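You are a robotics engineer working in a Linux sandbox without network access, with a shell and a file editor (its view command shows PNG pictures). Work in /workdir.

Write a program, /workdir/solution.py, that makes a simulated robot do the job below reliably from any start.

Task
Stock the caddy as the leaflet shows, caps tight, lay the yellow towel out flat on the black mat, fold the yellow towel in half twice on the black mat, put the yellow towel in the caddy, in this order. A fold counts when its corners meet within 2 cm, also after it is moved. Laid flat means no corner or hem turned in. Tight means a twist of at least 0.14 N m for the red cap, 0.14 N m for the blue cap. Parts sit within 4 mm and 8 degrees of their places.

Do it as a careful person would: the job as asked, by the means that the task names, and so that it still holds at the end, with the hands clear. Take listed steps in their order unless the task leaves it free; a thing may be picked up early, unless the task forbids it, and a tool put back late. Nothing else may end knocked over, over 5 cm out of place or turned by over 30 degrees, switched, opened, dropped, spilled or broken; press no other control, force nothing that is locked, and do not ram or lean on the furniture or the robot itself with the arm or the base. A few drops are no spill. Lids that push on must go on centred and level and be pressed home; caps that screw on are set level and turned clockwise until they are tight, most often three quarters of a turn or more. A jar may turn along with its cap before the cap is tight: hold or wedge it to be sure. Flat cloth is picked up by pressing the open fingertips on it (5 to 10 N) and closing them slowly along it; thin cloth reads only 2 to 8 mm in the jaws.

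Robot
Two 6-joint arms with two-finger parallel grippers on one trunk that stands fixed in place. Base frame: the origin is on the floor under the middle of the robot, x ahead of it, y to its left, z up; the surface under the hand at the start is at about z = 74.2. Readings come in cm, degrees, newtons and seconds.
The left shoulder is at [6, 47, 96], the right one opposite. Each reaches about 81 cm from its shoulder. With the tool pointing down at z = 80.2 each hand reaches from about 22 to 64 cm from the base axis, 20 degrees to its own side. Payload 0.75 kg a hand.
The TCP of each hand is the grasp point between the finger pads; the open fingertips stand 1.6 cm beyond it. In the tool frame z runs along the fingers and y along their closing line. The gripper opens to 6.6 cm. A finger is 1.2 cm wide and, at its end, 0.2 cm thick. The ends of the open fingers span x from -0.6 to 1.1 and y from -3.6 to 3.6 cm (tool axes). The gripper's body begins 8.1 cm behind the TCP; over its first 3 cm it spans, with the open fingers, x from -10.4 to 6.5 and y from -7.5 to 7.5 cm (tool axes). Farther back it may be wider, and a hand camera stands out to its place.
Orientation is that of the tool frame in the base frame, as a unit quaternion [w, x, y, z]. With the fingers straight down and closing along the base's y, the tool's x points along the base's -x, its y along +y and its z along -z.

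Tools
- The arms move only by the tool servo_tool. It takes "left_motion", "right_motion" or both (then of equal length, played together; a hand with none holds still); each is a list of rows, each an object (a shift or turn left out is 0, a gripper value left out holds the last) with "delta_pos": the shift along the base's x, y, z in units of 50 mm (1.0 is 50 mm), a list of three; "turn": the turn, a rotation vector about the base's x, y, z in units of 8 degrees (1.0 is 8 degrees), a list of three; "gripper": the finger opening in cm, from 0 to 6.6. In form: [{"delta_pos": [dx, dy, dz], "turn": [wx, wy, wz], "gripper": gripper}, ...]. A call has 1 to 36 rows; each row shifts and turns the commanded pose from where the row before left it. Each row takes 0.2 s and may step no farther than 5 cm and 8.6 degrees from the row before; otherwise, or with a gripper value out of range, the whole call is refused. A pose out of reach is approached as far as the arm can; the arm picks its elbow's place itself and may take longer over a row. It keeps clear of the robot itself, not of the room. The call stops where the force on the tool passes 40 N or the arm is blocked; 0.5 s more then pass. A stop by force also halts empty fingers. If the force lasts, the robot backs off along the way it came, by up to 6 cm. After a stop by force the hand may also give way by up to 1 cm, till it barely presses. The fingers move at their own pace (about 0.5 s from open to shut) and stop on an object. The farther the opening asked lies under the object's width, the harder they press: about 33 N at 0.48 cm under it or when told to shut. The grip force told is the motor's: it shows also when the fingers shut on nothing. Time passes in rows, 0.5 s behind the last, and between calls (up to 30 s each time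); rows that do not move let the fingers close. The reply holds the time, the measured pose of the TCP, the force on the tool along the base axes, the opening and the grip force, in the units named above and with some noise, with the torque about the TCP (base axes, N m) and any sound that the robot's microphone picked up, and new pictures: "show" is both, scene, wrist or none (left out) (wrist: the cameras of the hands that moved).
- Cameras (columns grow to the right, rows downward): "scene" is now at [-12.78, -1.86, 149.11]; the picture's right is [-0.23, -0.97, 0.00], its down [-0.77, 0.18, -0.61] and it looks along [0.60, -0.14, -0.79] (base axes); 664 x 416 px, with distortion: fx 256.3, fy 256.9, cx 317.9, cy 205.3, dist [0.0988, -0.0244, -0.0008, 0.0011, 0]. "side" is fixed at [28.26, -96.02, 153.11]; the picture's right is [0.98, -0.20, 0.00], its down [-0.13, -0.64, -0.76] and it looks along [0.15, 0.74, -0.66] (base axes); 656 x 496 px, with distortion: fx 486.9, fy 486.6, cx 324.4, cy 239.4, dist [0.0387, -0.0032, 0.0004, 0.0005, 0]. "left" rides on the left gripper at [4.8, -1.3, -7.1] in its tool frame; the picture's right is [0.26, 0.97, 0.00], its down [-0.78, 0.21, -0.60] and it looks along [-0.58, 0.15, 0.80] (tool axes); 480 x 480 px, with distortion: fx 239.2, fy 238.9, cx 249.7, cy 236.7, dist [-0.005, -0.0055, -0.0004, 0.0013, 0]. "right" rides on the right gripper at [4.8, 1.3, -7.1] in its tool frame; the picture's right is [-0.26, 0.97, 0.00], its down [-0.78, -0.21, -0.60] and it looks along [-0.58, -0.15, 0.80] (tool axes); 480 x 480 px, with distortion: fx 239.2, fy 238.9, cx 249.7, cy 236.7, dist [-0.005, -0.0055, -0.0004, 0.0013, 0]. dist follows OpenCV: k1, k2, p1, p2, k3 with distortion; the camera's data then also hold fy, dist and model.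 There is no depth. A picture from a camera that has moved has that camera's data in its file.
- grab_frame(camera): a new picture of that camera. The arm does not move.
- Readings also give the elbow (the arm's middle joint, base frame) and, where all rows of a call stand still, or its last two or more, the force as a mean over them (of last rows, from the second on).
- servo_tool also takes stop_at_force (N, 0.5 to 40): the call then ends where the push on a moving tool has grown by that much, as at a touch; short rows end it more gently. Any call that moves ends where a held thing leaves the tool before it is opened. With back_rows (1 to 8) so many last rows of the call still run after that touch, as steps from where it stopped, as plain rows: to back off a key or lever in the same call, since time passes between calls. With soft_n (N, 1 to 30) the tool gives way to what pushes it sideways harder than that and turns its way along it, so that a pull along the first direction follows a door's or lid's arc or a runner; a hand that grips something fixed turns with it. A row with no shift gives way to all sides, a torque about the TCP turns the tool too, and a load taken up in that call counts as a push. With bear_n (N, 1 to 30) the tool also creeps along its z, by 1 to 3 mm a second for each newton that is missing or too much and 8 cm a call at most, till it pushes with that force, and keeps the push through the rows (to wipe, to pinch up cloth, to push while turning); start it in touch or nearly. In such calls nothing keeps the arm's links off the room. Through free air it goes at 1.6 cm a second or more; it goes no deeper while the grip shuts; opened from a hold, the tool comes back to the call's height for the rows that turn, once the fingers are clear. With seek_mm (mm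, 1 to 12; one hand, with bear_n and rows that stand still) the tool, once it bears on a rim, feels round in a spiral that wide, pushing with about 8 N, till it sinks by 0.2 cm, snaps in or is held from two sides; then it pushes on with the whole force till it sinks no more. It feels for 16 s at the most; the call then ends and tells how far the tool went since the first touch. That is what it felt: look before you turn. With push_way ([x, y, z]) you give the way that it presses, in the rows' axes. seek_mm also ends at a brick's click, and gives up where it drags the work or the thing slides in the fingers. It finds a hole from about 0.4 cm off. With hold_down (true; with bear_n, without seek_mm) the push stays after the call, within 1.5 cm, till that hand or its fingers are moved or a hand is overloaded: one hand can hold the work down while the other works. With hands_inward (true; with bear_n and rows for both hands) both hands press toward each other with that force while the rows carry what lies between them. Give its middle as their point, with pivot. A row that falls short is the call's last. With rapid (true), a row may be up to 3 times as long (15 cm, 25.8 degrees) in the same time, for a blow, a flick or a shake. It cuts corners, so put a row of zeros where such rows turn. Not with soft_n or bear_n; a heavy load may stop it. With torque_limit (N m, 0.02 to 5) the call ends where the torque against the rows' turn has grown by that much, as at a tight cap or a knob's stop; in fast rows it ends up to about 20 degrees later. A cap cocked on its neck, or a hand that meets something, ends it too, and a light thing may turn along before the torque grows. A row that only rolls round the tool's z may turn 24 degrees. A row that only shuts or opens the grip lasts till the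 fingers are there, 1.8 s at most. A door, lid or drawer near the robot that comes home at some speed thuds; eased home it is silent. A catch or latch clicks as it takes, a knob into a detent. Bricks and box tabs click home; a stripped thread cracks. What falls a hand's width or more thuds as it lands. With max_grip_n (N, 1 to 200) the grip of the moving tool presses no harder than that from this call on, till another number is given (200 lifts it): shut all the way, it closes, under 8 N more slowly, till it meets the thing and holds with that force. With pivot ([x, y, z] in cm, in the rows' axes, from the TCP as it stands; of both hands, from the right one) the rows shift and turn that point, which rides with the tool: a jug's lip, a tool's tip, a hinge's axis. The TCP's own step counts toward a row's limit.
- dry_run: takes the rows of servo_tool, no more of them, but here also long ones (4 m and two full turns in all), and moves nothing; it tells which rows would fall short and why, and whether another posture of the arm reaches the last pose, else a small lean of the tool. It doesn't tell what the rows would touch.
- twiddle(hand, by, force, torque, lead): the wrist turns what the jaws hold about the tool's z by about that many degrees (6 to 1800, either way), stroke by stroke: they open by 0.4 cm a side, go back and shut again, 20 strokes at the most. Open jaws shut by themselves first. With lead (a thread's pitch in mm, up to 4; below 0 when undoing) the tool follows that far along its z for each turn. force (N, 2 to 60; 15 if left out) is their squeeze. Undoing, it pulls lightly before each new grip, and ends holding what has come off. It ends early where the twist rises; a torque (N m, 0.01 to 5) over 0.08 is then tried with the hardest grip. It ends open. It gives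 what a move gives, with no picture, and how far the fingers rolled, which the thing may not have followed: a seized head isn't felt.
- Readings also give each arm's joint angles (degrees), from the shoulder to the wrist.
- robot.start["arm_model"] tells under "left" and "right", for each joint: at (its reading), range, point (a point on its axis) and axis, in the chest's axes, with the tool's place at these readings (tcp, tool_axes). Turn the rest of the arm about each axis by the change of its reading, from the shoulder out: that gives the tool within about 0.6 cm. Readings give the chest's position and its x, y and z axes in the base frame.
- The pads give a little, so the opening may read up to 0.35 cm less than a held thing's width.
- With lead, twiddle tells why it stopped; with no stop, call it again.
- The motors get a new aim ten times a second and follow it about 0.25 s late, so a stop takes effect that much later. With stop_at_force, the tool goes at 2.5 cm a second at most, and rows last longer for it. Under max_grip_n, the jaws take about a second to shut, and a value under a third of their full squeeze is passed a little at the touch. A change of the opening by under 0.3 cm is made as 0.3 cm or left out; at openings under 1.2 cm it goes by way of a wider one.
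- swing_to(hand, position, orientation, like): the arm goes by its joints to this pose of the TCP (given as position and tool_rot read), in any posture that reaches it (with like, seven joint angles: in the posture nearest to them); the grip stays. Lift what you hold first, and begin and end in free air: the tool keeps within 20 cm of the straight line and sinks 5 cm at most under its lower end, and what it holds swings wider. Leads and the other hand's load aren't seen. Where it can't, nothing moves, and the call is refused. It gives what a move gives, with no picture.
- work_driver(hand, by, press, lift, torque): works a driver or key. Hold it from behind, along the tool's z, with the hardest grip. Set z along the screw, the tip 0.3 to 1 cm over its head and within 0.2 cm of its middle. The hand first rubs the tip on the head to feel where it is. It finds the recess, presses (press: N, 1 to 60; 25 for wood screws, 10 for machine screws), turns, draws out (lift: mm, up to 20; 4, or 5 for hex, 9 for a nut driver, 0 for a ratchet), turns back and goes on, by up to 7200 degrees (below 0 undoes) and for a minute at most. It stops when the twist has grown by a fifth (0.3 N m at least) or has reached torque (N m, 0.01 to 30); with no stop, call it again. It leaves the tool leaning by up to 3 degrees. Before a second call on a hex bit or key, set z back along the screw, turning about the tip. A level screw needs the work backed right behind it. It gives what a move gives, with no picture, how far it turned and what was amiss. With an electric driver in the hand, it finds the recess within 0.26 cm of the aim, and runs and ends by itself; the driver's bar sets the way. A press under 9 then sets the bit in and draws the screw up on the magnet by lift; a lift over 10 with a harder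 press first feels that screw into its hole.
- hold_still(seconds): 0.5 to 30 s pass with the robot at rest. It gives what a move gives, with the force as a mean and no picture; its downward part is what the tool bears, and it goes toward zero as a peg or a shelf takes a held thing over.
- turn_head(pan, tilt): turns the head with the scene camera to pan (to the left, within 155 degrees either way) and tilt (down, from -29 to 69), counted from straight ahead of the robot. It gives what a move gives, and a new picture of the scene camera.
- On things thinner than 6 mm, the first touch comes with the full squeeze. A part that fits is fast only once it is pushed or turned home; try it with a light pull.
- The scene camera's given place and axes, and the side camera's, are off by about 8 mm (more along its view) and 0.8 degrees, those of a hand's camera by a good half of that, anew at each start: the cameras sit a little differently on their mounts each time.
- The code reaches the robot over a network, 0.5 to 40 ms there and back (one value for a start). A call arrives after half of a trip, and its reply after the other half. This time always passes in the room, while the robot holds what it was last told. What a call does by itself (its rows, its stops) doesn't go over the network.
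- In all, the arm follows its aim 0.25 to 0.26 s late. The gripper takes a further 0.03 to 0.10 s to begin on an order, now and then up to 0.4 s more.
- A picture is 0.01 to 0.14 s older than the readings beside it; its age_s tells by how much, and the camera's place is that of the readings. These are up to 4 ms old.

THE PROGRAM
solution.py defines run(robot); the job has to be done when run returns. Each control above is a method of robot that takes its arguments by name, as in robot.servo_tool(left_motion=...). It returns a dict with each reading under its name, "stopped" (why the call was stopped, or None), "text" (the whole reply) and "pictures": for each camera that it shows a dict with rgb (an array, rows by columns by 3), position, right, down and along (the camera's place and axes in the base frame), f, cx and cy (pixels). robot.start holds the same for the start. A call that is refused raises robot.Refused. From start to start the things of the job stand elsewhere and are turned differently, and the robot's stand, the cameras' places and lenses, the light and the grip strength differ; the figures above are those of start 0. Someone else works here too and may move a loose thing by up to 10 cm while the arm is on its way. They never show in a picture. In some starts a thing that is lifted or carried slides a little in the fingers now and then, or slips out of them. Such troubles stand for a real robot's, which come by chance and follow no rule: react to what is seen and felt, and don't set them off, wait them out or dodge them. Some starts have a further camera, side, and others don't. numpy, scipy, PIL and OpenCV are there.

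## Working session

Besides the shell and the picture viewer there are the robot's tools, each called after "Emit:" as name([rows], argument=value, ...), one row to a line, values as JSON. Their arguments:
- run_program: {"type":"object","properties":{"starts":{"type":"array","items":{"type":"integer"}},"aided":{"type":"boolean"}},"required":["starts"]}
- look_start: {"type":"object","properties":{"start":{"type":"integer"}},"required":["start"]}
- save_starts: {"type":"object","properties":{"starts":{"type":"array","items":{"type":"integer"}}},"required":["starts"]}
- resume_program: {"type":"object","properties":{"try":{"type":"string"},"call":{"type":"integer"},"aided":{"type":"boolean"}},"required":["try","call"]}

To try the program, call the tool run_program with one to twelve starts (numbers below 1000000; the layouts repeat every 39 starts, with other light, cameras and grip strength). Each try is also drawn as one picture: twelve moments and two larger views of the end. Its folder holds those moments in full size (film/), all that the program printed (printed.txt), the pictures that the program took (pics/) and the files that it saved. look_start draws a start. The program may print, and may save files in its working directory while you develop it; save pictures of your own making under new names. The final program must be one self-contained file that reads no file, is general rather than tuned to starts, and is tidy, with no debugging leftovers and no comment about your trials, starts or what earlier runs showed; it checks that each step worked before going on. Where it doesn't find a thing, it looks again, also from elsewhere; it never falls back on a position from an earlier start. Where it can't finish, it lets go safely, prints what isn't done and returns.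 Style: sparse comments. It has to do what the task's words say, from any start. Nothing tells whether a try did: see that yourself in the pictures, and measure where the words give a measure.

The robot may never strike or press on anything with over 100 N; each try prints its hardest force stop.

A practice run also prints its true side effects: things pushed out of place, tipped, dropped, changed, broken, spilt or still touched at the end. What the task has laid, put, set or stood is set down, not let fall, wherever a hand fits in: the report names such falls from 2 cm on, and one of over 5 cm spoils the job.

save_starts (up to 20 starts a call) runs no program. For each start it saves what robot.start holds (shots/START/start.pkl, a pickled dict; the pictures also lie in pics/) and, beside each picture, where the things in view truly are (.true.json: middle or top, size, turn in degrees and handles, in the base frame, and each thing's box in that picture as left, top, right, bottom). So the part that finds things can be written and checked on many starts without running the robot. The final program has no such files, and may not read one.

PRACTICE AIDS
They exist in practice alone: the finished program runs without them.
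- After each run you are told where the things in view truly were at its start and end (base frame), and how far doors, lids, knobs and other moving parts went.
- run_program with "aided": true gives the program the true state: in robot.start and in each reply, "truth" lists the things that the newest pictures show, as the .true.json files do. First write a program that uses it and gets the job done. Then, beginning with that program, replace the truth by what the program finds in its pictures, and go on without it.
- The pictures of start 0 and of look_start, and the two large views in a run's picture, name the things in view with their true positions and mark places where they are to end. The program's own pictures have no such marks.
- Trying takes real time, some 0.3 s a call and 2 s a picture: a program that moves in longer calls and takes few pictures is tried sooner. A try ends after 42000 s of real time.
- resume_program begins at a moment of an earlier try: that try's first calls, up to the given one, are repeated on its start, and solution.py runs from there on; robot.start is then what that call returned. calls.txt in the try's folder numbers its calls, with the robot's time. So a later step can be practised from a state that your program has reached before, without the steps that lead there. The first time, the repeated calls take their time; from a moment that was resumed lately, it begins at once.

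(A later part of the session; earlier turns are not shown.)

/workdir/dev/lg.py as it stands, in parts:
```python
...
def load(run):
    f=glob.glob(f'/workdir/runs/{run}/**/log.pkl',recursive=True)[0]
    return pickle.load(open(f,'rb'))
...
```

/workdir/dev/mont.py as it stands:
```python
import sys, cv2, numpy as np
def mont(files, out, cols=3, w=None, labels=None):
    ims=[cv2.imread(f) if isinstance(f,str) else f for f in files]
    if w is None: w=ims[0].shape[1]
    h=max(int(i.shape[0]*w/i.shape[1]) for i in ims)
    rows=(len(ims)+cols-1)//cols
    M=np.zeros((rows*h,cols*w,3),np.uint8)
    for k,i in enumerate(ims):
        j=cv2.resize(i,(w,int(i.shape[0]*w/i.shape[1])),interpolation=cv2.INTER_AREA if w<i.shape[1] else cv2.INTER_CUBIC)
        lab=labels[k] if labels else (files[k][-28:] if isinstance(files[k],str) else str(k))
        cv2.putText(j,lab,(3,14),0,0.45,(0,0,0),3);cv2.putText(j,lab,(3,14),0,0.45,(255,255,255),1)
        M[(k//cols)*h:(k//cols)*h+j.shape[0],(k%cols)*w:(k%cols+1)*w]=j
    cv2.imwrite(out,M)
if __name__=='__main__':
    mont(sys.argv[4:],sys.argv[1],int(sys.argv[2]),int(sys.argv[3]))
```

```bash
cd /workdir; cat src/10_base.py src/30_rig.py
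```

```text
"""Stocks the caddy, then lays out, folds and stows the towel. Centimetres, degrees, newtons."""
import math
from collections import namedtuple

import cv2
import numpy as np
from scipy.ndimage import map_coordinates
from scipy.optimize import least_squares
from scipy.spatial.transform import Rotation

TABLE, MAT_TOP, CADDY_TOP, CADDY_FLOOR = 74.0, 74.2, 77.65, 74.4
MAT_SIZE = (42.0, 44.0)
RING_INNER, RING_OUTER, RING_SPACING, RINGS_TO_BAY = 2.514, 3.175, 11.58, 14.47
BOTTLE_RADIUS, NECK_RADIUS, MOUTH_RADIUS = 2.4, 1.7, 1.45
BOTTLE_HEIGHT, SHOULDER_HEIGHT, LABEL_HEIGHT = 8.6, 6.3, 5.85
CAP_RADIUS, CAP_HEIGHT = 2.1, 1.6
COLOURS = ("red", "blue")

UPPER_ARM, FOREARM, HAND, UPPER_ARM_BEND = 30.58, 30.0, 19.97, 11.25
FULL_REACH, WIDE_OPEN = 79.0, 6.6
JOINT_SLACK = np.array([0.15, 0.9, 0.6, 0.0, 0.3, 0.1])
UP = np.array([0.0, 0.0, 1.0])
DOWN = [0, 0, -1]
TIP = np.array([0.3, 0.0, 1.6])
# One finger's outline as its camera sees it: tool frame, y counted from the pad.
FINGER = np.array([[1.264, 1.41, -1.0], [0.827, 0.016, 1.6], [-0.211, 0.0, 1.6], [-1.109, 0.24, -1.0]])


class Failure(Exception):
    """A step did not work."""


# ---------------------------------------------------------------- geometry

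def vec(*values):
    return np.array(values, float)


def norm(v):
    return float(np.linalg.norm(v))


def unit(v):
    return np.asarray(v, float) / max(norm(v), 1e-9)


def at_height(point, z):
    return vec(point[0], point[1], z)


def span(a, b):
    return math.hypot(a[0] - b[0], a[1] - b[1])


def heading(angle):
    return vec(math.cos(math.radians(angle)), math.sin(math.radians(angle)), 0)


def bearing(v):
    return math.degrees(math.atan2(v[1], v[0]))


def wrap(angle, period=360.0):
    return (angle + period / 2) % period - period / 2


def rot(x, y, z):
    return Rotation.from_rotvec([x, y, z], degrees=True).as_matrix()


def rotvec(matrix):
    return Rotation.from_matrix(matrix).as_rotvec(degrees=True)


def ramp(value, low, high):
    return np.clip((value - low) / (high - low), 0, 1)


def tool(yaw, lean=0.0):
    """Fingers down, their tips swung out by `lean` toward `yaw`; they close across that way."""
    return rot(0, 0, yaw) @ rot(0, -lean, 0) @ np.diag([-1.0, 1.0, -1.0])


def circle(radius, z=0.0, count=48):
    a = np.linspace(0, 2 * np.pi, count, endpoint=False)
    return np.column_stack([radius * np.cos(a), radius * np.sin(a), np.full(count, z)])


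def line(a, b, count, margin=0.04):
    return np.asarray(a, float) + np.subtract(b, a) * np.linspace(margin, 1 - margin, count)[:, None]


class Pose(namedtuple("Pose", "p R")):
    def at(self, local):
        return self.p + np.asarray(local) @ self.R.T

    def local(self, point):
        return (np.asarray(point) - self.p) @ self.R

    def carry(self, other):
        return Pose(self.at(other.p), self.R @ other.R)

    def relative(self, other):
        return Pose(self.local(other.p), self.R.T @ other.R)

    def shifted(self, shift):
        return Pose(self.p + shift, self.R)

    def raised(self, rise):
        return self.shifted(rise * UP)

    def nudged(self, change):
        return Pose(self.p + change[:3], rot(*change[3:]) @ self.R)

    def to(self, other):
        return np.r_[other.p - self.p, rotvec(other.R @ self.R.T)]


def placing(local, point, R):
    """The pose with axes R that brings its own point `local` to `point`."""
    return Pose(point - R @ local, R)


def upright(point, yaw=0.0):
    return Pose(np.asarray(point, float), rot(0, 0, yaw))


# ---------------------------------------------------------------- the robot

def camera_pose(picture):
    axes = np.column_stack([picture["right"], picture["down"], picture["along"]])
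    return Pose(vec(*picture["position"]), Rotation.from_matrix(axes).as_matrix())


class Arm:
    """`read` and `aim` are poses as the motors count them; all others are true poses."""

    def __init__(self, name, side):
        self.name, self.side, self.shoulder = name, side, vec(6, 47 * side, 96)
        self.offsets, self.drift = np.zeros(6), np.zeros(6)
        self.mount = self.cast = self.read = self.aim = self.width = None
        self.parked = Pose(vec(22, 54 * side, 106), tool(15 * side))

    def joints(self, pose):
        wrist = pose.p - HAND * pose.R[:, 2] - self.shoulder
        d = min(norm(wrist), UPPER_ARM + FOREARM - 1e-6)
        inner = math.degrees(math.acos((UPPER_ARM ** 2 + d * d - FOREARM ** 2) / (2 * UPPER_ARM * d)))
        bend = math.degrees(math.acos((d * d - UPPER_ARM ** 2 - FOREARM ** 2) / (2 * UPPER_ARM * FOREARM)))
        upper = math.degrees(math.atan2(math.hypot(*wrist[:2]), wrist[2])) - inner
        hand = (rot(0, 0, bearing(wrist)) @ rot(0, upper + bend, 0)).T @ pose.R
        roll, pitch = bearing(hand[:, 2]), math.degrees(math.acos(np.clip(hand[2, 2], -1, 1)))
        if abs(roll) > 90:
            roll, pitch = wrap(roll + 180), -pitch
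        twist = bearing(((rot(0, 0, roll) @ rot(0, pitch, 0)).T @ hand)[:, 0])
        return vec(bearing(wrist), upper - UPPER_ARM_BEND, bend + UPPER_ARM_BEND, roll, pitch, twist)

    def forward(self, q):
        upper, fore = (rot(0, 0, q[0]) @ rot(0, angle, 0) for angle in (q[1] + UPPER_ARM_BEND, q[1] + q[2]))
        R = fore @ rot(0, 0, q[3]) @ rot(0, q[4], 0) @ rot(0, 0, q[5])
        return Pose(self.shoulder + UPPER_ARM * upper[:, 2] + FOREARM * fore[:, 2] + HAND * R[:, 2], R)

    @property
    def pose(self):
        return self.forward(self.joints(self.read) + self.offsets)

    def reaches(self, pose):
        q = self.joints(pose)
        return -95 < q[1] < 66 and 32 < q[2] < 165 and 12 < q[4] < 120 and abs(q[5]) < 165

    def outward(self, point):
        return bearing(point - self.shoulder)

    def facing(self, point, lean=0.0, turn=0.0, local=0 * TIP, slant=0 * UP):
        """The pose with `local` at `point` and the least outward lean, from `lean` on, that is in reach."""
        way = self.outward(point)
        for angle in np.arange(lean, 100, 2.0):
            pose = placing(local, point, rot(*np.cross(slant + angle * heading(way), UP)) @ tool(way + turn))
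            if self.reaches(pose):
                return pose
        raise Failure(f"the {self.name} hand can't reach that far")

    def standing(self, point, yaw, least=-24):
        """The pose with both fingertips at `point` that faces as nearly `yaw` as the reach allows."""
        options = [(abs(wrap(turn, 180)) + 0.8 * abs(lean - 6) + 20 * (abs(turn) > 90), turn, lean)
                   for turn in range(-180, 180, 10) for lean in range(least, 37, 3)
                   if abs(wrap(yaw + turn - self.outward(point))) < 125]
        for cost, turn, lean in sorted(options):
            pose = placing(TIP, point, tool(yaw + turn, lean))
            if self.reaches(pose) and self.reaches(pose.raised(7)):
                return pose, cost
        return None, math.inf


class Rig:
    def __init__(self, robot):
        self.robot = robot
        self.arms = self.left, self.right = Arm("left", 1), Arm("right", -1)
        self.scene_error, self.scene_cast = np.zeros(6), None
        self.note(robot.start)
        for arm in self.arms:
            arm.aim = arm.read

    def note(self, reply):
        for arm in self.arms:
            w, x, y, z = reply[arm.name + "_tool_rot"]
            arm.read = Pose(vec(*reply[arm.name + "_position"]), Rotation.from_quat([x, y, z, w]).as_matrix())
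            arm.width = reply[arm.name + "_grip_width"]
        return reply

    def play(self, rows, **options):
        count = len(next(iter(rows.values())))
        for first in range(0, count, 36):
            motions = {arm.name + "_motion": rows[arm][first:first + 36] for arm in rows}
            reply = self.note(self.robot.servo_tool(**motions, **options))
            LOG[-1]["aim"] = {arm.name: tuple(arm.aim) for arm in self.arms}  #dbg
            if reply["stopped"]:
                break
        for arm in rows:
            if reply["stopped"]:
                arm.aim = arm.read
            elif "bear_n" in options:
                arm.aim = Pose(at_height(arm.aim.p, arm.read.p[2]), arm.aim.R)
        return reply

    def command(self, paths, step=4.5, grip=None, **options):
        """Takes the arms, in step with each other, through poses as the motors count them."""
        rows = {arm: [] for arm in paths}
        for goals in zip(*paths.values()):
            legs = [(goal.p - arm.aim.p, rotvec(goal.R @ arm.aim.R.T)) for arm, goal in zip(paths, goals)]
            sweep = 24.0 if options.get("rapid") else 8.4
            count = max(max(1, math.ceil(norm(shift) / step), math.ceil(norm(turn) / sweep)) for shift, turn in legs)
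            for arm, goal, (shift, turn) in zip(paths, goals, legs):
                row = {"delta_pos": (shift / count / 5).tolist(), "turn": (turn / count / 8).tolist()}
                if grip is not None:
                    row["gripper"] = grip
                rows[arm] += [row] * count
                way = arm.joints(goal) - arm.joints(arm.aim)
                arm.aim, arm.drift = goal, np.clip(arm.drift + way / (JOINT_SLACK + 0.01), -1, 1)
        reply = self.play(rows, **options)
        if reply["stopped"] and not {"bear_n", "torque_limit", "stop_at_force"} & set(options):
            raise Failure(reply["stopped"])
        return reply

    def move(self, paths, **options):
        return self.command({arm: [arm.forward(arm.joints(pose) - arm.offsets) for pose in path]
                             for arm, path in paths.items()}, **options)

    def steer(self, goals, **options):
        """Moves each joint by what is left of its way, and by its slack where it turns round."""
        aims = {}
        for arm, goal in goals.items():
            way = arm.joints(goal) - arm.offsets - arm.joints(arm.read)
            slack = JOINT_SLACK * (np.sign(way) - arm.drift) * 0.6 * (abs(way) > 0.15)
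            aims[arm] = [arm.forward(arm.joints(arm.aim) + way + slack)]
        return self.command(aims, **options)

    def descend(self, goals, *rises):
        for rise in rises:
            if rise == rises[-1] or any(arm.pose.p[2] > goal.p[2] + rise + 0.2 for arm, goal in goals.items()):
                self.steer({arm: goal.raised(rise) for arm, goal in goals.items()}, step=2.0)

    def settle(self, goals, tolerance, tries=3):
        for _ in range(tries):
            if max(norm(goal.p - arm.pose.p) for arm, goal in goals.items()) > tolerance:
                self.steer(goals)

    def travel(self, goals, height, **options):
        """Up, across at no less than `height`, and down."""
        paths = {}
        for arm, goal in goals.items():
            start, end = (pose.raised(max(height - pose.p[2], 0)) for pose in (arm.pose, goal))
            start, end = (pose if arm.reaches(pose) else arm.facing(pose.p) for pose in (start, end))
            middle = Pose((start.p + end.p) / 2, arm.forward((arm.joints(start) + arm.joints(end)) / 2).R)
            paths[arm] = [start, middle, end, goal, goal]
        self.move(paths, **options)
        for arm in goals:
            arm.aim = arm.aim.nudged(0.5 * arm.aim.to(arm.read))

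    def jaws(self, arms, *widths, **options):
        return self.play({arm: [{"gripper": float(width)} for width in widths] for arm in arms}, **options)

    def press(self, arms, force, rows, **options):
        return self.play({arm: [{"delta_pos": [0, 0, 0]}] * rows for arm in arms}, bear_n=force, push_way=DOWN, **options)

    def park(self, *arms, **options):
        goals = {arm: arm.parked for arm in arms if norm(arm.pose.p - arm.parked.p) > 4}
        if goals:
            self.travel(goals, 96, **options)

    def picture(self, camera):
        return self.robot.grab_frame(camera=camera)["pictures"][camera]

    def look(self, arm, hide_fingers=True):
        view = View(self.picture(arm.name), arm.pose.carry(arm.mount), arm.cast)
        if hide_fingers:
            view.hide_fingers(arm.pose, arm.width)
        return view

    def overview(self):
        picture = self.picture("scene")
        return View(picture, camera_pose(picture).nudged(self.scene_error), self.scene_cast)

    def search(self, find, name):
        """Looks over the worktop from the head, then from the hands, till find(view) gives something."""
        self.park(*self.arms)
        found = find(self.overview())
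        for arm, y in ((self.left, 30), (self.left, 8), (self.right, -18), (self.right, -48)):
            if found is None:
                self.travel({arm: arm.facing(vec(40, y, 106))}, 96)
                found = find(self.look(arm))
                self.park(arm)
        if found is None:
            raise Failure(f"the {name} is not in sight")
        return found

    def calibrate(self):
        """Finds the mat, and from its edges how far the joints and the cameras are off."""
        self.move({arm: [arm.pose.raised(8), arm.parked] for arm in self.arms}, grip=WIDE_OPEN)
        for pan, tilt in ((-25, 40), (15, 40), (-6, 48))[::-1]:
            picture = self.note(self.robot.turn_head(pan=pan, tilt=tilt))["pictures"]["scene"]
            self.scene_cast = colour_cast(picture["rgb"])
            scene = View(picture, camera_pose(picture), self.scene_cast)
            mat = spot_mat(scene)
            if mat:
                break
        else:
            raise Failure("the black mat is not in sight")
        shots = [shot for arm in self.arms for shot in self.shots_of_mat(arm, mat)]

        def model(x):
            placed = upright(mat.p + vec(x[0], x[1], 0), x[2])
            edges = mat_edges(scene, placed, scene.pose.nudged(x[3:9]))
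            for arm, q, view in shots:
                offsets = x[9:15] if arm is self.left else x[15:21]
                edges += mat_edges(view, placed, arm.forward(q + offsets).carry(arm.mount))
            return edges

        spread = [2, 2, 1.5] + [0.9] * 6 + [0.7, 1, 1, 1.5, 1.5, 4] * 2
        x, quality = fit_edges(model, spread, (40, 30, 20, 12, 7, 4, 3))
        note("cal", x, quality, mat.p + vec(x[0], x[1], 0) - truth("black mat", "top"))  #dbg
        self.scene_error, self.left.offsets, self.right.offsets = x[3:9], x[9:15], x[15:21]
        return upright(mat.p + vec(x[0], x[1], 0), x[2])

    def shots_of_mat(self, arm, mat):
        taken = []
        for swing, turn, z in ((-8, 20, 101), (10, -20, 95), (0, 0, 90)):
            way = heading(arm.outward(mat.p) + swing * arm.side)
            point = at_height(arm.shoulder + way * min(span(mat.p, arm.shoulder) - 8, 50), z)
            self.travel({arm: arm.facing(point, -8, turn * arm.side)}, 96)
            taken.append((arm.read, self.picture(arm.name)))
        self.park(arm)
        read, picture = taken[0]
        rgb = np.mean([shot["rgb"] for _, shot in taken], 0).astype(np.uint8)
        arm.cast = colour_cast(np.vstack([shot["rgb"] for _, shot in taken]))
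        arm.mount = fit_mount(View({**picture, "rgb": rgb}, read.relative(camera_pose(picture)), arm.cast), arm.width)
        note("mount", arm.name, arm.mount.p)  #dbg
        shots = []
        for read, picture in taken:
            view = View(picture, read.carry(arm.mount), arm.cast)
            view.hide_fingers(read, arm.width)
            shots.append((arm, arm.joints(read), view))
        return shots
```

```bash
cd /workdir; cat src/40_parts.py src/90_main.py dev/foot.py dev/build.sh dev/res.sh dev/e6.py dev/mk.py dev/wv.py
```

```text
# ---------------------------------------------------------------- bottles and caps

GRIP = {"bottle": vec(0.15, 0, 0), "cap": vec(0.0, 0, 0)}
GRIP_HEIGHT = {"bottle": 6.0, "cap": 1.9}
CARRY_HEIGHT = 93.0
TIGHT = 0.27


class Stocker:
    def __init__(self, rig, mat):
        self.rig, self.mat = rig, mat
        self.parts = [Part(colour, kind) for kind in ("bottle", "cap") for colour in COLOURS]
        self.wells = rig.search(spot_wells, "caddy")
        self.mouths, self.cloth, self.load = {}, np.zeros((0, 2)), None

    def survey(self):
        self.rig.park(*self.rig.arms)
        view = self.rig.overview()
        for part in self.parts:
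            if not part.done:
                part.place = part.spot(view)
                note("survey", part.name, part.place is None or part.place - foot_of(part), part.score)  #dbg
        self.cloth = WORKTOP.xy[WORKTOP.lay(view, view.share["yellow"], TABLE + 1) > 0.5]

    def clearance(self, point, part):
        gaps = [span(point, other.place) - other.radius for other in self.parts
                if other is not part and other.place is not None]
        return min(gaps + [np.linalg.norm(self.cloth - point[:2], axis=1).min(initial=20) + 1])

    def grasp_axes(self, arm, part):
        options = []
        for turn in range(-90, 91, 15):
            pose = arm.facing(part.place + GRIP_HEIGHT[part.kind] * UP, 0, turn)
            room = min(self.clearance(pose.at(vec(0, y, 0)), part) for y in (-4.5, 4.5))
            options.append((abs(turn) * (0.01 + abs(pose.R[2, 1])) - min(room, 2.5), pose.R))
        return min(options, key=lambda option: option[0])[1]

    def find_in_hand(self, arm, part, held):
        """The part's pose in the tool frame, and the picture, with the hand and the part hidden."""
        if not part.fills(arm):
            raise Failure(f"the {part.name} is not in the fingers")
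        view, spread = self.rig.look(arm, hide_fingers=False), (0.4, 0.15, 0.4, 1, 4)
        guess = arm.pose.carry(held)
        foot, quality = fit_part(view, part, guess, spread, 0.15)
        q0 = quality  #dbg
        if quality < 0.8:
            pivot = GRIP_HEIGHT[part.kind] * UP
            for drop, tilt in ((0, 0), (0.6, 0), (1.2, 0), (0.3, 12), (0.3, -12)):
                slid = guess.carry(placing(pivot, pivot - drop * UP, rot(0, tilt, 0)))
                other, better = fit_part(view, part, slid, spread, 0.5)
                if better > quality + 0.1:
                    foot, quality = other, better
        note("hand", arm.name, part.name, arm.width, arm.pose.relative(foot).p, rotvec(foot.R.T @ upright(foot.p, bearing(foot.R[:, 0])).R)[:2], q0, quality, "err", foot.p - foot_of(part))  #dbg
        view.hide_fingers(arm.pose, arm.width)
        view.hide(foot.at(np.vstack([circle(part.radius, z) for z in (0, min(part.height, SHOULDER_HEIGHT))])), 3)
        self.load = arm, part, arm.pose.relative(foot)
        return self.load[2], view

    def pick(self, arm, part):
        rig = self.rig
        for _ in range(4):
            R, expected = self.grasp_axes(arm, part), part.place
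            above = placing(vec(-2.5, 0, 0), expected + (part.height + 6) * UP, R)
            rig.travel({arm: above if arm.reaches(above) else arm.facing(above.p)}, CARRY_HEIGHT, grip=WIDE_OPEN)
            view = rig.look(arm)
            part.place = part.spot(view, Chart(expected - 13, expected + 13, 0.25))
            if part.place is None:
                raise Failure(f"the {part.name} is not where it was")
            foot, quality = fit_part(view, part, upright(part.place))
            note("above", arm.name, part.name, "coarse", part.place - foot.p, part.score, "err", foot.p - foot_of(part), quality)  #dbg
            if span(foot.p, expected) > 2.5:
                continue
            rig.descend({arm: placing(GRIP[part.kind], foot.p, R)}, part.height + 2.8)
            foot, quality = fit_part(rig.look(arm), part, upright(foot.p, bearing(R[:, 0])), reach=0.5)
            note("hover", foot.p - foot_of(part), quality)  #dbg
            if quality > 0.55:
                break
        else:
            raise Failure(f"the {part.name} won't stay put")
        grasp = placing(GRIP[part.kind], foot.p + GRIP_HEIGHT[part.kind] * UP, R)
        rig.descend({arm: grasp}, 1.0, 0.0)
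        note("grasp", arm.pose.to(grasp))  #dbg
        rig.settle({arm: grasp}, 0.2)
        rig.jaws([arm], 0, max_grip_n=25)
        held = arm.pose.relative(foot)
        held = Pose(held.p * vec(1, 0, 1), held.R)
        rig.move({arm: [grasp.raised(3)]}, step=1.5)
        return self.find_in_hand(arm, part, held)[0]

    def holding(self, arm, held, foot, yaw):
        """The hand's pose that stands the held part upright with its foot at `foot`."""
        R = Rotation.align_vectors([UP], [arm.pose.R @ held.R[:, 2]])[0].as_matrix() @ arm.pose.R
        return placing(held.p, foot, rot(0, 0, yaw - bearing(R[:, 1]) + 90) @ R)

    def let_go(self, arm, part, rise):
        self.load = None
        self.rig.jaws([arm], 2 * part.radius + 0.6, WIDE_OPEN)
        self.rig.move({arm: [arm.pose.raised(rise)]}, step=2.5)

    def put_down(self, arm, part, held):
        """Stands the held part on a free spot that both hands reach."""
        rig = self.rig
        spots = [vec(x, y, TABLE) for x in range(27, 40) for y in range(-12, 7)]

        def cost(spot):
            margins = vec(*MAT_SIZE) / 2 - abs(self.mat.local(spot)[:2])
            return (max(span(spot, one.shoulder) for one in rig.arms) + 5 * max(7.5 - self.clearance(spot, part), 0)
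                    + 50 * (abs(margins[1]) < 3.2 or margins[0] < 4.5))

        spot = min(spots, key=cost)
        if abs(self.mat.local(spot)[1]) < MAT_SIZE[1] / 2:
            spot = at_height(spot, MAT_TOP)
        rig.travel({arm: self.holding(arm, held, spot + 3 * UP, arm.outward(spot))}, CARRY_HEIGHT)
        held = self.find_in_hand(arm, part, held)[0]
        rig.descend({arm: self.holding(arm, held, spot, arm.outward(spot))}, 1.0, -0.1)
        part.place = at_height(arm.pose.carry(held).p, TABLE)
        note("put", arm.pose.carry(held).p - spot)  #dbg
        self.let_go(arm, part, part.height)
        rig.park(arm)

    def fetch(self, part):
        left, right = self.rig.arms
        if part.place is None:
            part.place = self.rig.search(part.spot, part.name)
        if not right.reaches(Pose(part.place + 9 * UP, tool(right.outward(part.place)))):
            self.put_down(left, part, self.pick(left, part))
        return self.pick(right, part)

    def seat_bottle(self, part, held):
        rig, arm, well = self.rig, self.rig.right, self.wells[part.colour]
        yaw = arm.outward(well)
        rig.travel({arm: self.holding(arm, held, well + 6 * UP, yaw)}, CARRY_HEIGHT)
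        held, view = self.find_in_hand(arm, part, held)
        well, quality = fit_well(view, part.colour, well, (20, 12, 7, 4, 2.5))
        note("well", well - well_of(part), quality)  #dbg
        rig.descend({arm: self.holding(arm, held, well, yaw)}, 3.8, 2.2)
        held, view = self.find_in_hand(arm, part, held)
        well, quality = fit_well(view, part.colour, well, (6, 4, 2.5))
        note("well", well - well_of(part), quality, "off", arm.pose.carry(held).p - well, "true", foot_of(part) - well_of(part))  #dbg
        goal = {arm: self.holding(arm, held, well, yaw)}
        rig.descend(goal, 1.1, 0.3, -0.6)
        note("down", arm.pose.carry(held).p - well)  #dbg
        for seek in (4, 7):
            if well[2] - arm.pose.carry(held).p[2] < 0.35:
                rig.press([arm], 8, 12, seek_mm=seek)
                note("seek", seek, arm.pose.carry(held).p - well)  #dbg
        if well[2] - arm.pose.carry(held).p[2] < 0.35:
            raise Failure(f"the {part.name} doesn't enter its well")
        rig.command({arm: [arm.aim.raised(CADDY_FLOOR - 0.3 - arm.pose.carry(held).p[2])]}, step=0.8)
        foot = arm.pose.carry(self.find_in_hand(arm, part, held)[0]).p
        note("home", foot - well, LOG[-2]["reply"]["right_ft_force"])  #dbg
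        if well[2] - foot[2] < 2.4:
            raise Failure(f"the {part.name} doesn't go down its well")
        self.let_go(arm, part, 7)
        foot, quality = fit_part(rig.look(arm), part, upright(foot))
        note("seated", foot.p - well, quality, "true", foot_of(part) - well_of(part), truth(part.colour + " sample bottle", "tilt"))  #dbg
        if quality < 0.4 or span(foot.p, well) > 0.8:
            raise Failure(f"the {part.name} doesn't stand in its well")
        self.wells[part.colour], self.mouths[part.colour] = well, foot.at(BOTTLE_HEIGHT * UP)

    def screw_cap(self, part, held):
        rig, arm, mouth = self.rig, self.rig.right, self.mouths[part.colour]
        bottle, yaw = Part(part.colour, "bottle"), arm.outward(mouth)
        rig.travel({arm: self.holding(arm, held, mouth + 8 * UP + 2.2 * heading(yaw), yaw)}, CARRY_HEIGHT)
        held, view = self.find_in_hand(arm, part, held)
        foot, quality = fit_part(view, bottle, upright(mouth - BOTTLE_HEIGHT * UP))
        note("mouth", foot.at(BOTTLE_HEIGHT * UP) - mouth, quality)  #dbg
        mouth = foot.at(BOTTLE_HEIGHT * UP)
        goal = {arm: self.holding(arm, held, mouth, yaw)}
        for rise in (2.6, 1.4, 0.4, -0.6):
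            rig.descend(goal, rise)
            note("down", rise, arm.pose.carry(held).p - mouth)  #dbg
        rig.press([arm], 6, 4)
        held = self.find_in_hand(arm, part, held)[0]
        note("on", arm.pose.carry(held).p - mouth, "true", foot_of(part) - foot_of(bottle), yaws(part))  #dbg
        if arm.pose.carry(held).p[2] > mouth[2] - 0.15:
            rig.press([arm], 6, 12, seek_mm=3)
            note("seek", arm.pose.carry(held).p - mouth)  #dbg
        if span(arm.pose.carry(held).p, mouth) > 0.7:
            raise Failure(f"the {part.name} doesn't sit on its bottle")
        self.load, part.done = None, True
        foot = self.tighten(arm, part, held)
        self.let_go(arm, part, 7)
        view = rig.look(arm)
        foot, quality = fit_part(view, part, upright(foot), (0.3, 0.3, 0.3, 3, 3), 0.5)
        well = fit_well(view, part.colour, self.wells[part.colour])[0]
        note("capped", foot.p - well, foot.R[:2, 2], quality, "true", foot_of(part) - foot_of(bottle), foot_of(bottle) - well_of(part), yaws(part))  #dbg
        if quality < 0.4 or span(foot.p, well) > 1.0:
            raise Failure(f"the {part.name} doesn't sit on its bottle")

    def twist(self, arm, held, angle, force):
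        """Turns the held cap clockwise while bearing on it; gives the torque, or None after a stop."""
        centre, turn, count = arm.pose.carry(held).p - arm.pose.p, rot(0, 0, -angle), math.ceil(angle / 8.4)
        rows = [{"turn": [0, 0, 0]}] * 2 + [{"turn": [0, 0, -angle / count / 8]}] * count
        arm.aim = Pose(arm.aim.p + centre - turn @ centre, turn @ arm.aim.R)
        reply = self.rig.play({arm: rows}, bear_n=force, push_way=DOWN, pivot=centre.tolist(), hold_down=True)
        note("twist", angle, force, reply[arm.name + "_torque"][2], *np.round(reply[arm.name + "_ft_force"]).astype(int), arm.width, (reply["stopped"] or "")[:50])  #dbg
        return None if reply["stopped"] else reply[arm.name + "_torque"][2]

    def regrip(self, arm, part, held):
        rig, guess, back = self.rig, arm.pose.carry(held).p, 160 + arm.joints(arm.aim)[5]
        rig.jaws([arm], 6.0)
        rig.command({arm: [Pose(arm.aim.p + UP, rot(0, 0, back * k) @ arm.aim.R) for k in (0.5, 1, 1)]}, rapid=True)
        yaw = bearing(arm.pose.R[:, 1]) - 90
        foot = fit_part(rig.look(arm, False), part, upright(guess, yaw), (0.3, 0.3, 0.3, 2, 2), 0.5)[0]
        goal = {arm: Pose(foot.p + CAP_HEIGHT * UP, tool(yaw))}
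        rig.descend(goal, 0.0)
        rig.settle(goal, 0.15)
        rig.jaws([arm], 0)
        note("regrip", foot.p - guess, foot.p[2] - self.wells[part.colour][2], "true", foot_of(part) - foot_of(Part(part.colour, "bottle")), yaws(part))  #dbg
        if not part.fills(arm):
            raise Failure(f"the {part.name} is not in the fingers")
        return arm.pose.relative(foot)

    def tighten(self, arm, part, held):
        """Bearing down wedges the bottle in its well, so that it takes the twist."""
        self.rig.jaws([arm], 0, max_grip_n=200)
        self.twist(arm, held, 150, 6)
        firm = 0
        for force in (15, 15, 15, 19, 19, 22):
            held, torque = self.regrip(arm, part, held), 0
            while torque is not None and arm.joints(arm.read)[5] < 115:
                torque = self.twist(arm, held, 33 if firm else 50, force)
                firm += torque is not None and torque > TIGHT
                if firm == 2:
                    return arm.pose.carry(held).p
        raise Failure(f"the {part.name} doesn't get tight")

    def recover(self):
        if self.load and self.load[1].fills(self.load[0]):
            self.put_down(*self.load)
        self.load = None
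        self.rig.jaws(self.rig.arms, WIDE_OPEN)
        self.survey()

    def stock(self):
        self.survey()
        for part in self.parts:
            for tries_left in (3, 2, 1, 0):
                try:
                    (self.screw_cap if part.kind == "cap" else self.seat_bottle)(part, self.fetch(part))
                    break
                except Failure as failure:
                    note("FAIL", failure)  #dbg
                    self.recover()
                    if part.done or not tries_left:
                        raise
            part.place, part.done = self.wells[part.colour], True
            self.rig.park(self.rig.right)


def run(robot):
    rig = Rig(robot)
    mat = rig.calibrate()
    choose(rig)  #dbg
    stocker = Stocker(rig, mat)
    stocker.stock()
    folder = Folder(rig, mat, sum(stocker.wells.values()) / 2 - vec(RINGS_TO_BAY, 0, 0))
    folder.stow(*folder.fold_twice(*folder.flatten()))


# ---- development harness
import pickle, traceback, time as _time
LOG, TRUTH, NOTES = [], {}, []
np.set_printoptions(suppress=True, precision=2, linewidth=200)
def _fmt(a):
    if isinstance(a, (float, np.floating)): return '%.2f' % a
    if isinstance(a, np.ndarray) and a.ndim == 1: return '[' + ' '.join('%.2f' % x for x in a) + ']'
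    return str(a).replace('\n', ' ')
def note(*a):
    NOTES.append('%d %s' % (len(LOG) - 1, ' '.join(map(_fmt, a))))
    if ECHO: print(NOTES[-1])
ECHO = False
def truth(name, key):
    return np.array(TRUTH[name][key], float) if name in TRUTH and key in TRUTH[name] else np.full(3, np.nan)
def _tn(part): return part.colour + (' cap' if part.kind == 'cap' else ' sample bottle')
def foot_of(part): return truth(_tn(part), 'centre') - part.height / 2 * UP
def well_of(part): return at_height(truth('black mat', 'top') + vec(7.97, -36.5 + (5.79 if part.colour == 'red' else -5.79), 0), CADDY_TOP)
def yaws(part): return 'yaw cap %s bottle %s tilt %s' % (truth(part.colour + ' cap', 'yaw'), truth(part.colour + ' sample bottle', 'yaw'), truth(part.colour + ' cap', 'tilt'))
OPT = {"drag": 11, "c": 0.5, "iron": 0, "hem": 0, "yaw": 20, "rounds": 5, "in2": 1.5, "side": 1}
def choose(rig):
    rng = np.random.default_rng(int(abs(rig.left.offsets[5]) * 1e6))
    OPT.update(iron=int(rng.integers(2)), hem=int(rng.integers(2)), side=int(rng.choice([1, -1])))
    OPT["yaw"] = 0 if OPT["hem"] else 30
    note("OPT", OPT)
def towel():
    t = TRUTH.get('yellow towel', {})
    return 'open %s top %s own %s' % (t.get('lies_open'), t.get('top_z'), str(t.get('own_corners')).replace(' ', ''))
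def report(tag, shape): note('@' + tag, shape.area, towel())
def snap(rig, arm, tag):
    rig.picture(arm.name if arm else 'scene')
    if not arm:
        try: rig.picture('side')
        except Exception: pass
    note('@' + tag, arm.name if arm else '', towel())
class _Tap:
    def __init__(self, robot):
        self._r, self.Refused, self.start = robot, robot.Refused, robot.start
        self._keep('start', {}, robot.start)
    def _keep(self, name, args, reply):
        r = dict(reply); r['pictures'] = {c: {k: v for k, v in p.items() if k != 'rgb'} for c, p in reply.get('pictures', {}).items()}
        LOG.append({'call': name, 'args': args, 'reply': r, 'real': _time.time()})
        for t in reply.get('truth') or []: TRUTH[t['name']] = t
    def __getattr__(self, name):
        def call(**args):
            reply = getattr(self._r, name)(**args); self._keep(name, args, reply); return reply
        return call
_run = run
def run(robot):
    try:
        _run(_Tap(robot))
    except Exception:
        note('EXC', traceback.format_exc()); print(traceback.format_exc()[-330:])
    finally:
        if not ECHO:
            pickle.dump(LOG, open('log.pkl', 'wb')); open('notes.txt', 'w').write('\n'.join(NOTES) + '\n')
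#!/bin/bash
# dev/build.sh [main file] -> dev build;  dev/build.sh final -> clean build
cd /workdir
if [ "$1" = final ]; then cat src/[1-9]*.py | grep -v '#dbg' > solution.py
else cat src/[1-8]*.py ${1:-src/90_main.py} dev/foot.py > solution.py; fi
python3 -c "import ast;ast.parse(open('solution.py').read())" && wc -l solution.py
#!/bin/bash
# dev/res.sh CALRUN exp.py : dev build for resume_program; exp.py defines go(rig, mat, folder)
cd /workdir
python3 - "$1" <<'PY' > /tmp/res_head.py
import sys,pickle,os
exec(open('/workdir/dev/lib.py').read())
import io,contextlib
with contextlib.redirect_stdout(io.StringIO()): r=Replay(sys.argv[1])
d=pickle.load(open(r.dir+'/cal.pkl','rb'))
print('CAL_RUN=%r'%sys.argv[1])
print('CAL=%r'%pickle.dumps(d,0))
print('''
def run(robot):
    d=pickle.loads(CAL); rig=Rig(robot); mat=Pose(*d['mat']); rig.scene_error,rig.scene_cast=d['scene']
    for a in rig.arms: a.offsets,m,a.cast=d[a.name]; a.mount=Pose(*m)
    pickle.dump(d,open('cal.pkl','wb'))
    go(rig,mat,Folder(rig,mat,at_height(mat.p+vec(-6.5,-36.5,0),CADDY_TOP)))
''')
PY
cat /tmp/res_head.py $2 > /tmp/res_main.py
dev/build.sh /tmp/res_main.py
def go(rig, mat, f):
    f.fold_twice(*f.survey().corners())
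    rig.travel({rig.right: rig.right.facing(vec(36, -4, 88))}, 90); snap(rig, rig.right, 'end')
import sys
sys.argv=[sys.argv[0]]+sys.argv[1:]
_a=sys.argv[1:]
__name__='x'
exec(open('/workdir/dev/mock.py').read())
exec(open(_a[0]).read())
mx,my=(float(_a[1]),float(_a[2])) if len(_a)>2 else (44.5,-8)
m,rig,f=setup(mx,my,0)
m.x=np.column_stack([mx-19+m.uv[:,0],np.clip(-13,my-4,my+5)-16+m.uv[:,1],np.full(len(m.uv),74.35)]); m.v=0*m.x
ECHO=False
try: go(rig,f.mat,f)
except Exception: traceback.print_exc()
print('\n'.join(n[:170] for n in NOTES if n.split()[1] not in('@shut','@down','@freed'))); print('clock',m.clock)
mont(m.film,'/workdir/v/mock.png',6,260)
# usage: wv.py run_start n n n ... : raw pictures of these calls
exec(open('/workdir/dev/lib.py').read())
r=Replay(sys.argv[1]); fs=[];lab=[]
for a in sys.argv[2:]:
    for (n,c),f in r.files.items():
        if n==int(a): fs.append(f); lab.append(f'{n} {c}')
mont(fs,'v/a.png',int(os.environ.get('C',4)),int(os.environ.get('W',400)),lab)
```

```bash
cd /workdir; cat dev/lg.py; cat runs/018_start10/notes.txt | cut -c1-220 | head -40; python3 - <<'E'
import pickle
for run in ('016_start10','017_start10','018_start10'):
    L=pickle.load(open(f'/workdir/runs/{run}/log.pkl','rb'))
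    print(run)
    for s in ('left','right'):
        print(s,' '.join(f"{i}:{l['reply'][s+'_grip_width']}/{l['reply'][s+'_finger_force']:.0f}" for i,l in enumerate(L) if l['call']=='servo_tool' and l['reply'][s+'_grip_width']<1))
E
```

```text
import pickle, sys, glob, cv2, numpy as np
sys.path.insert(0,'/workdir/dev')
from mont import mont
def load(run):
    f=glob.glob(f'/workdir/runs/{run}/**/log.pkl',recursive=True)[0]
    return pickle.load(open(f,'rb'))
def bgr(p): return np.ascontiguousarray(p['rgb'][...,::-1])
1 @survey 1071.62 open 0.97 top 75.8 own [[56.9,5.1,74.9],[24.9,4.1,74.3],[27.3,-27.5,74.4],[57.3,-27.0,74.9]]
3 find [42.62 4.80 74.40] [0.00 0.80 0.00] -0.17 183.16
4 find [43.25 -27.88 74.40] [0.00 -0.50 0.00] -1.06 180.73
9 pressed [-0.18 -0.01 -0.17] [-0.05 -0.05 -0.23] [42.81 4.15 74.37] [43.30 -27.17 74.43]
10 sweep 0.22 0.11 anchor slid [0.55 0.13 0.05] [0.64 -0.92 0.09] 
10 grip [0.19 -2.20 0.00]
11 @shut left open 0.91 top 75.7 own [[56.0,5.6,74.8],[26.3,5.0,74.3],[27.4,-27.1,74.3],[57.1,-26.4,74.8]]
11 grip [0.05 2.25 0.00]
12 @shut right open 0.91 top 75.7 own [[56.0,5.6,74.8],[26.3,5.0,74.3],[27.4,-27.1,74.3],[57.1,-26.4,74.8]]
13 led [42.86 3.45 75.60] [43.48 -27.11 75.96] 0.22 0.07
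14 led [53.00 1.78 92.18] [53.64 -26.56 92.16] 0.22 0.07
16 @hang  open 0.45 top 92.9 own [[60.7,-0.8,80.9],[53.7,1.3,78.4],[29.2,-12.1,74.3],[56.7,-18.3,74.8]]
17 led [40.97 2.00 84.33] [41.79 -26.82 85.35] 0.22 0.07
19 @landed  open 0.46 top 85.2 own [[49.5,-1.5,74.4],[47.2,5.4,76.2],[29.2,-12.1,74.3],[56.7,-18.3,74.8]]
20 led [26.32 2.60 74.60] [26.78 -26.79 75.48] 0.22 0.07
22 @laid  open 0.46 top 76.6 own [[36.4,12.2,75.0],[38.3,6.6,75.1],[29.2,-12.1,74.3],[52.9,-14.9,74.8]]
24 @down left open 0.46 top 76.7 own [[35.5,12.2,74.7],[37.7,6.6,75.1],[29.2,-12.1,74.3],[52.9,-14.8,74.8]]
25 @down right open 0.46 top 76.7 own [[35.5,12.2,74.7],[37.7,6.6,75.1],[29.2,-12.1,74.3],[52.9,-14.8,74.8]]
26 open [-0.12 -0.04 -0.14] [0.01 -0.01 0.01]
28 @freed left open 0.46 top 76.9 own [[35.5,12.1,74.6],[37.6,6.5,75.1],[29.2,-12.1,74.3],[52.9,-14.8,74.9]]
29 @freed right open 0.46 top 76.9 own [[35.5,12.1,74.6],[37.6,6.5,75.1],[29.2,-12.1,74.3],[52.9,-14.8,74.9]]
31 @survey 507.94 open 0.46 top 76.9 own [[35.5,12.1,74.6],[37.6,6.5,75.1],[29.2,-12.1,74.3],[52.9,-14.8,74.9]]
31 half [30.61 11.65 30.74 15.40] 33.02 [43.75 -21.75 74.40] [53.25 -15.00 74.40] [37.25 11.25 74.40] [24.75 2.25 74.40]
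33 find [30.02 -11.90 74.40] [-3.95 -2.57 0.00] -22.80 124.23
34 find [45.11 -1.37 74.40] [0.13 0.09 0.00] -1.54 181.10
39 pressed [-0.07 0.37 -0.47] [-0.05 -0.11 -0.64] [30.65 -11.93 74.68] [44.63 -1.61 74.84]
40 sweep 0.30 0.59 anchor slid [-0.85 -0.76 -0.05] [0.12 -0.22 0.01] 
40 grip [1.93 0.81 0.00]
41 @shut left open 0.45 top 77.1 own [[36.4,11.9,74.6],[37.9,6.4,75.0],[30.7,-11.6,74.4],[52.9,-14.4,75.2]]
41 grip [-1.79 -1.08 0.00]
42 @shut right open 0.45 top 77.1 own [[36.4,11.9,74.6],[37.9,6.4,75.0],[30.7,-11.6,74.4],[52.9,-14.4,75.2]]
43 led [30.62 -11.39 74.76] [43.49 -2.99 75.37] 0.00 0.15
43 EXC Traceback (most recent call last):   File "solution.py", line 1370, in run     _run(_Tap(robot))     ~~~~^^^^^^^^^^^^^   File "solution.py", line 1314, in run     go(rig,mat,Folder(rig,mat,at_height(mat.p+vec(-6.5
016_start10
left 10:0.26/3 13:0.3/4 14:0.3/3 19:0.3/4 20:0.3/3 21:0.3/3 22:0.3/4 23:0.26/3 30:0.0/24 31:0.0/24 32:0.0/24 33:0.0/24 34:0.0/24
right 10:0.26/7 13:0.3/6 14:0.26/6 19:0.26/6 20:0.26/6 21:0.3/6 22:0.26/6 23:0.3/7 30:0.0/24 31:0.0/24 32:0.0/24 33:0.0/24 34:0.0/24
017_start10
left 10:0.78/12 13:0.18/31 14:0.18/31 19:0.18/31 20:0.18/31 21:0.18/30 22:0.18/31 29:0.0/24 30:0.0/24 31:0.0/24 32:0.0/24 33:0.0/24
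right 10:0.26/4 13:0.3/4 14:0.3/4 19:0.3/4 20:0.3/4 21:0.3/4 22:0.3/4 29:0.0/24 30:0.0/24 31:0.0/24 32:0.0/25 33:0.0/24 51:0.55/7 53:0.55/6 54:0.55/6 58:0.55/6 59:0.55/7 60:0.44/31 65:0.0/24 66:0.0/24 67:0.0/24 68:0.0/24 69:0.0/24 84:0.81/26 86:0.78/24 87:0.78/24 90:0.78/25 93:0.78/24 94:0.78/25
018_start10
left 10:0.22/4 13:0.22/4 14:0.22/4 17:0.22/5 20:0.22/4 23:0.22/4 40:0.3/3 43:0.0/25
right 10:0.11/2 13:0.07/0 14:0.07/0 17:0.07/0 20:0.07/0 23:0.07/0 40:0.59/6 43:0.15/31
```

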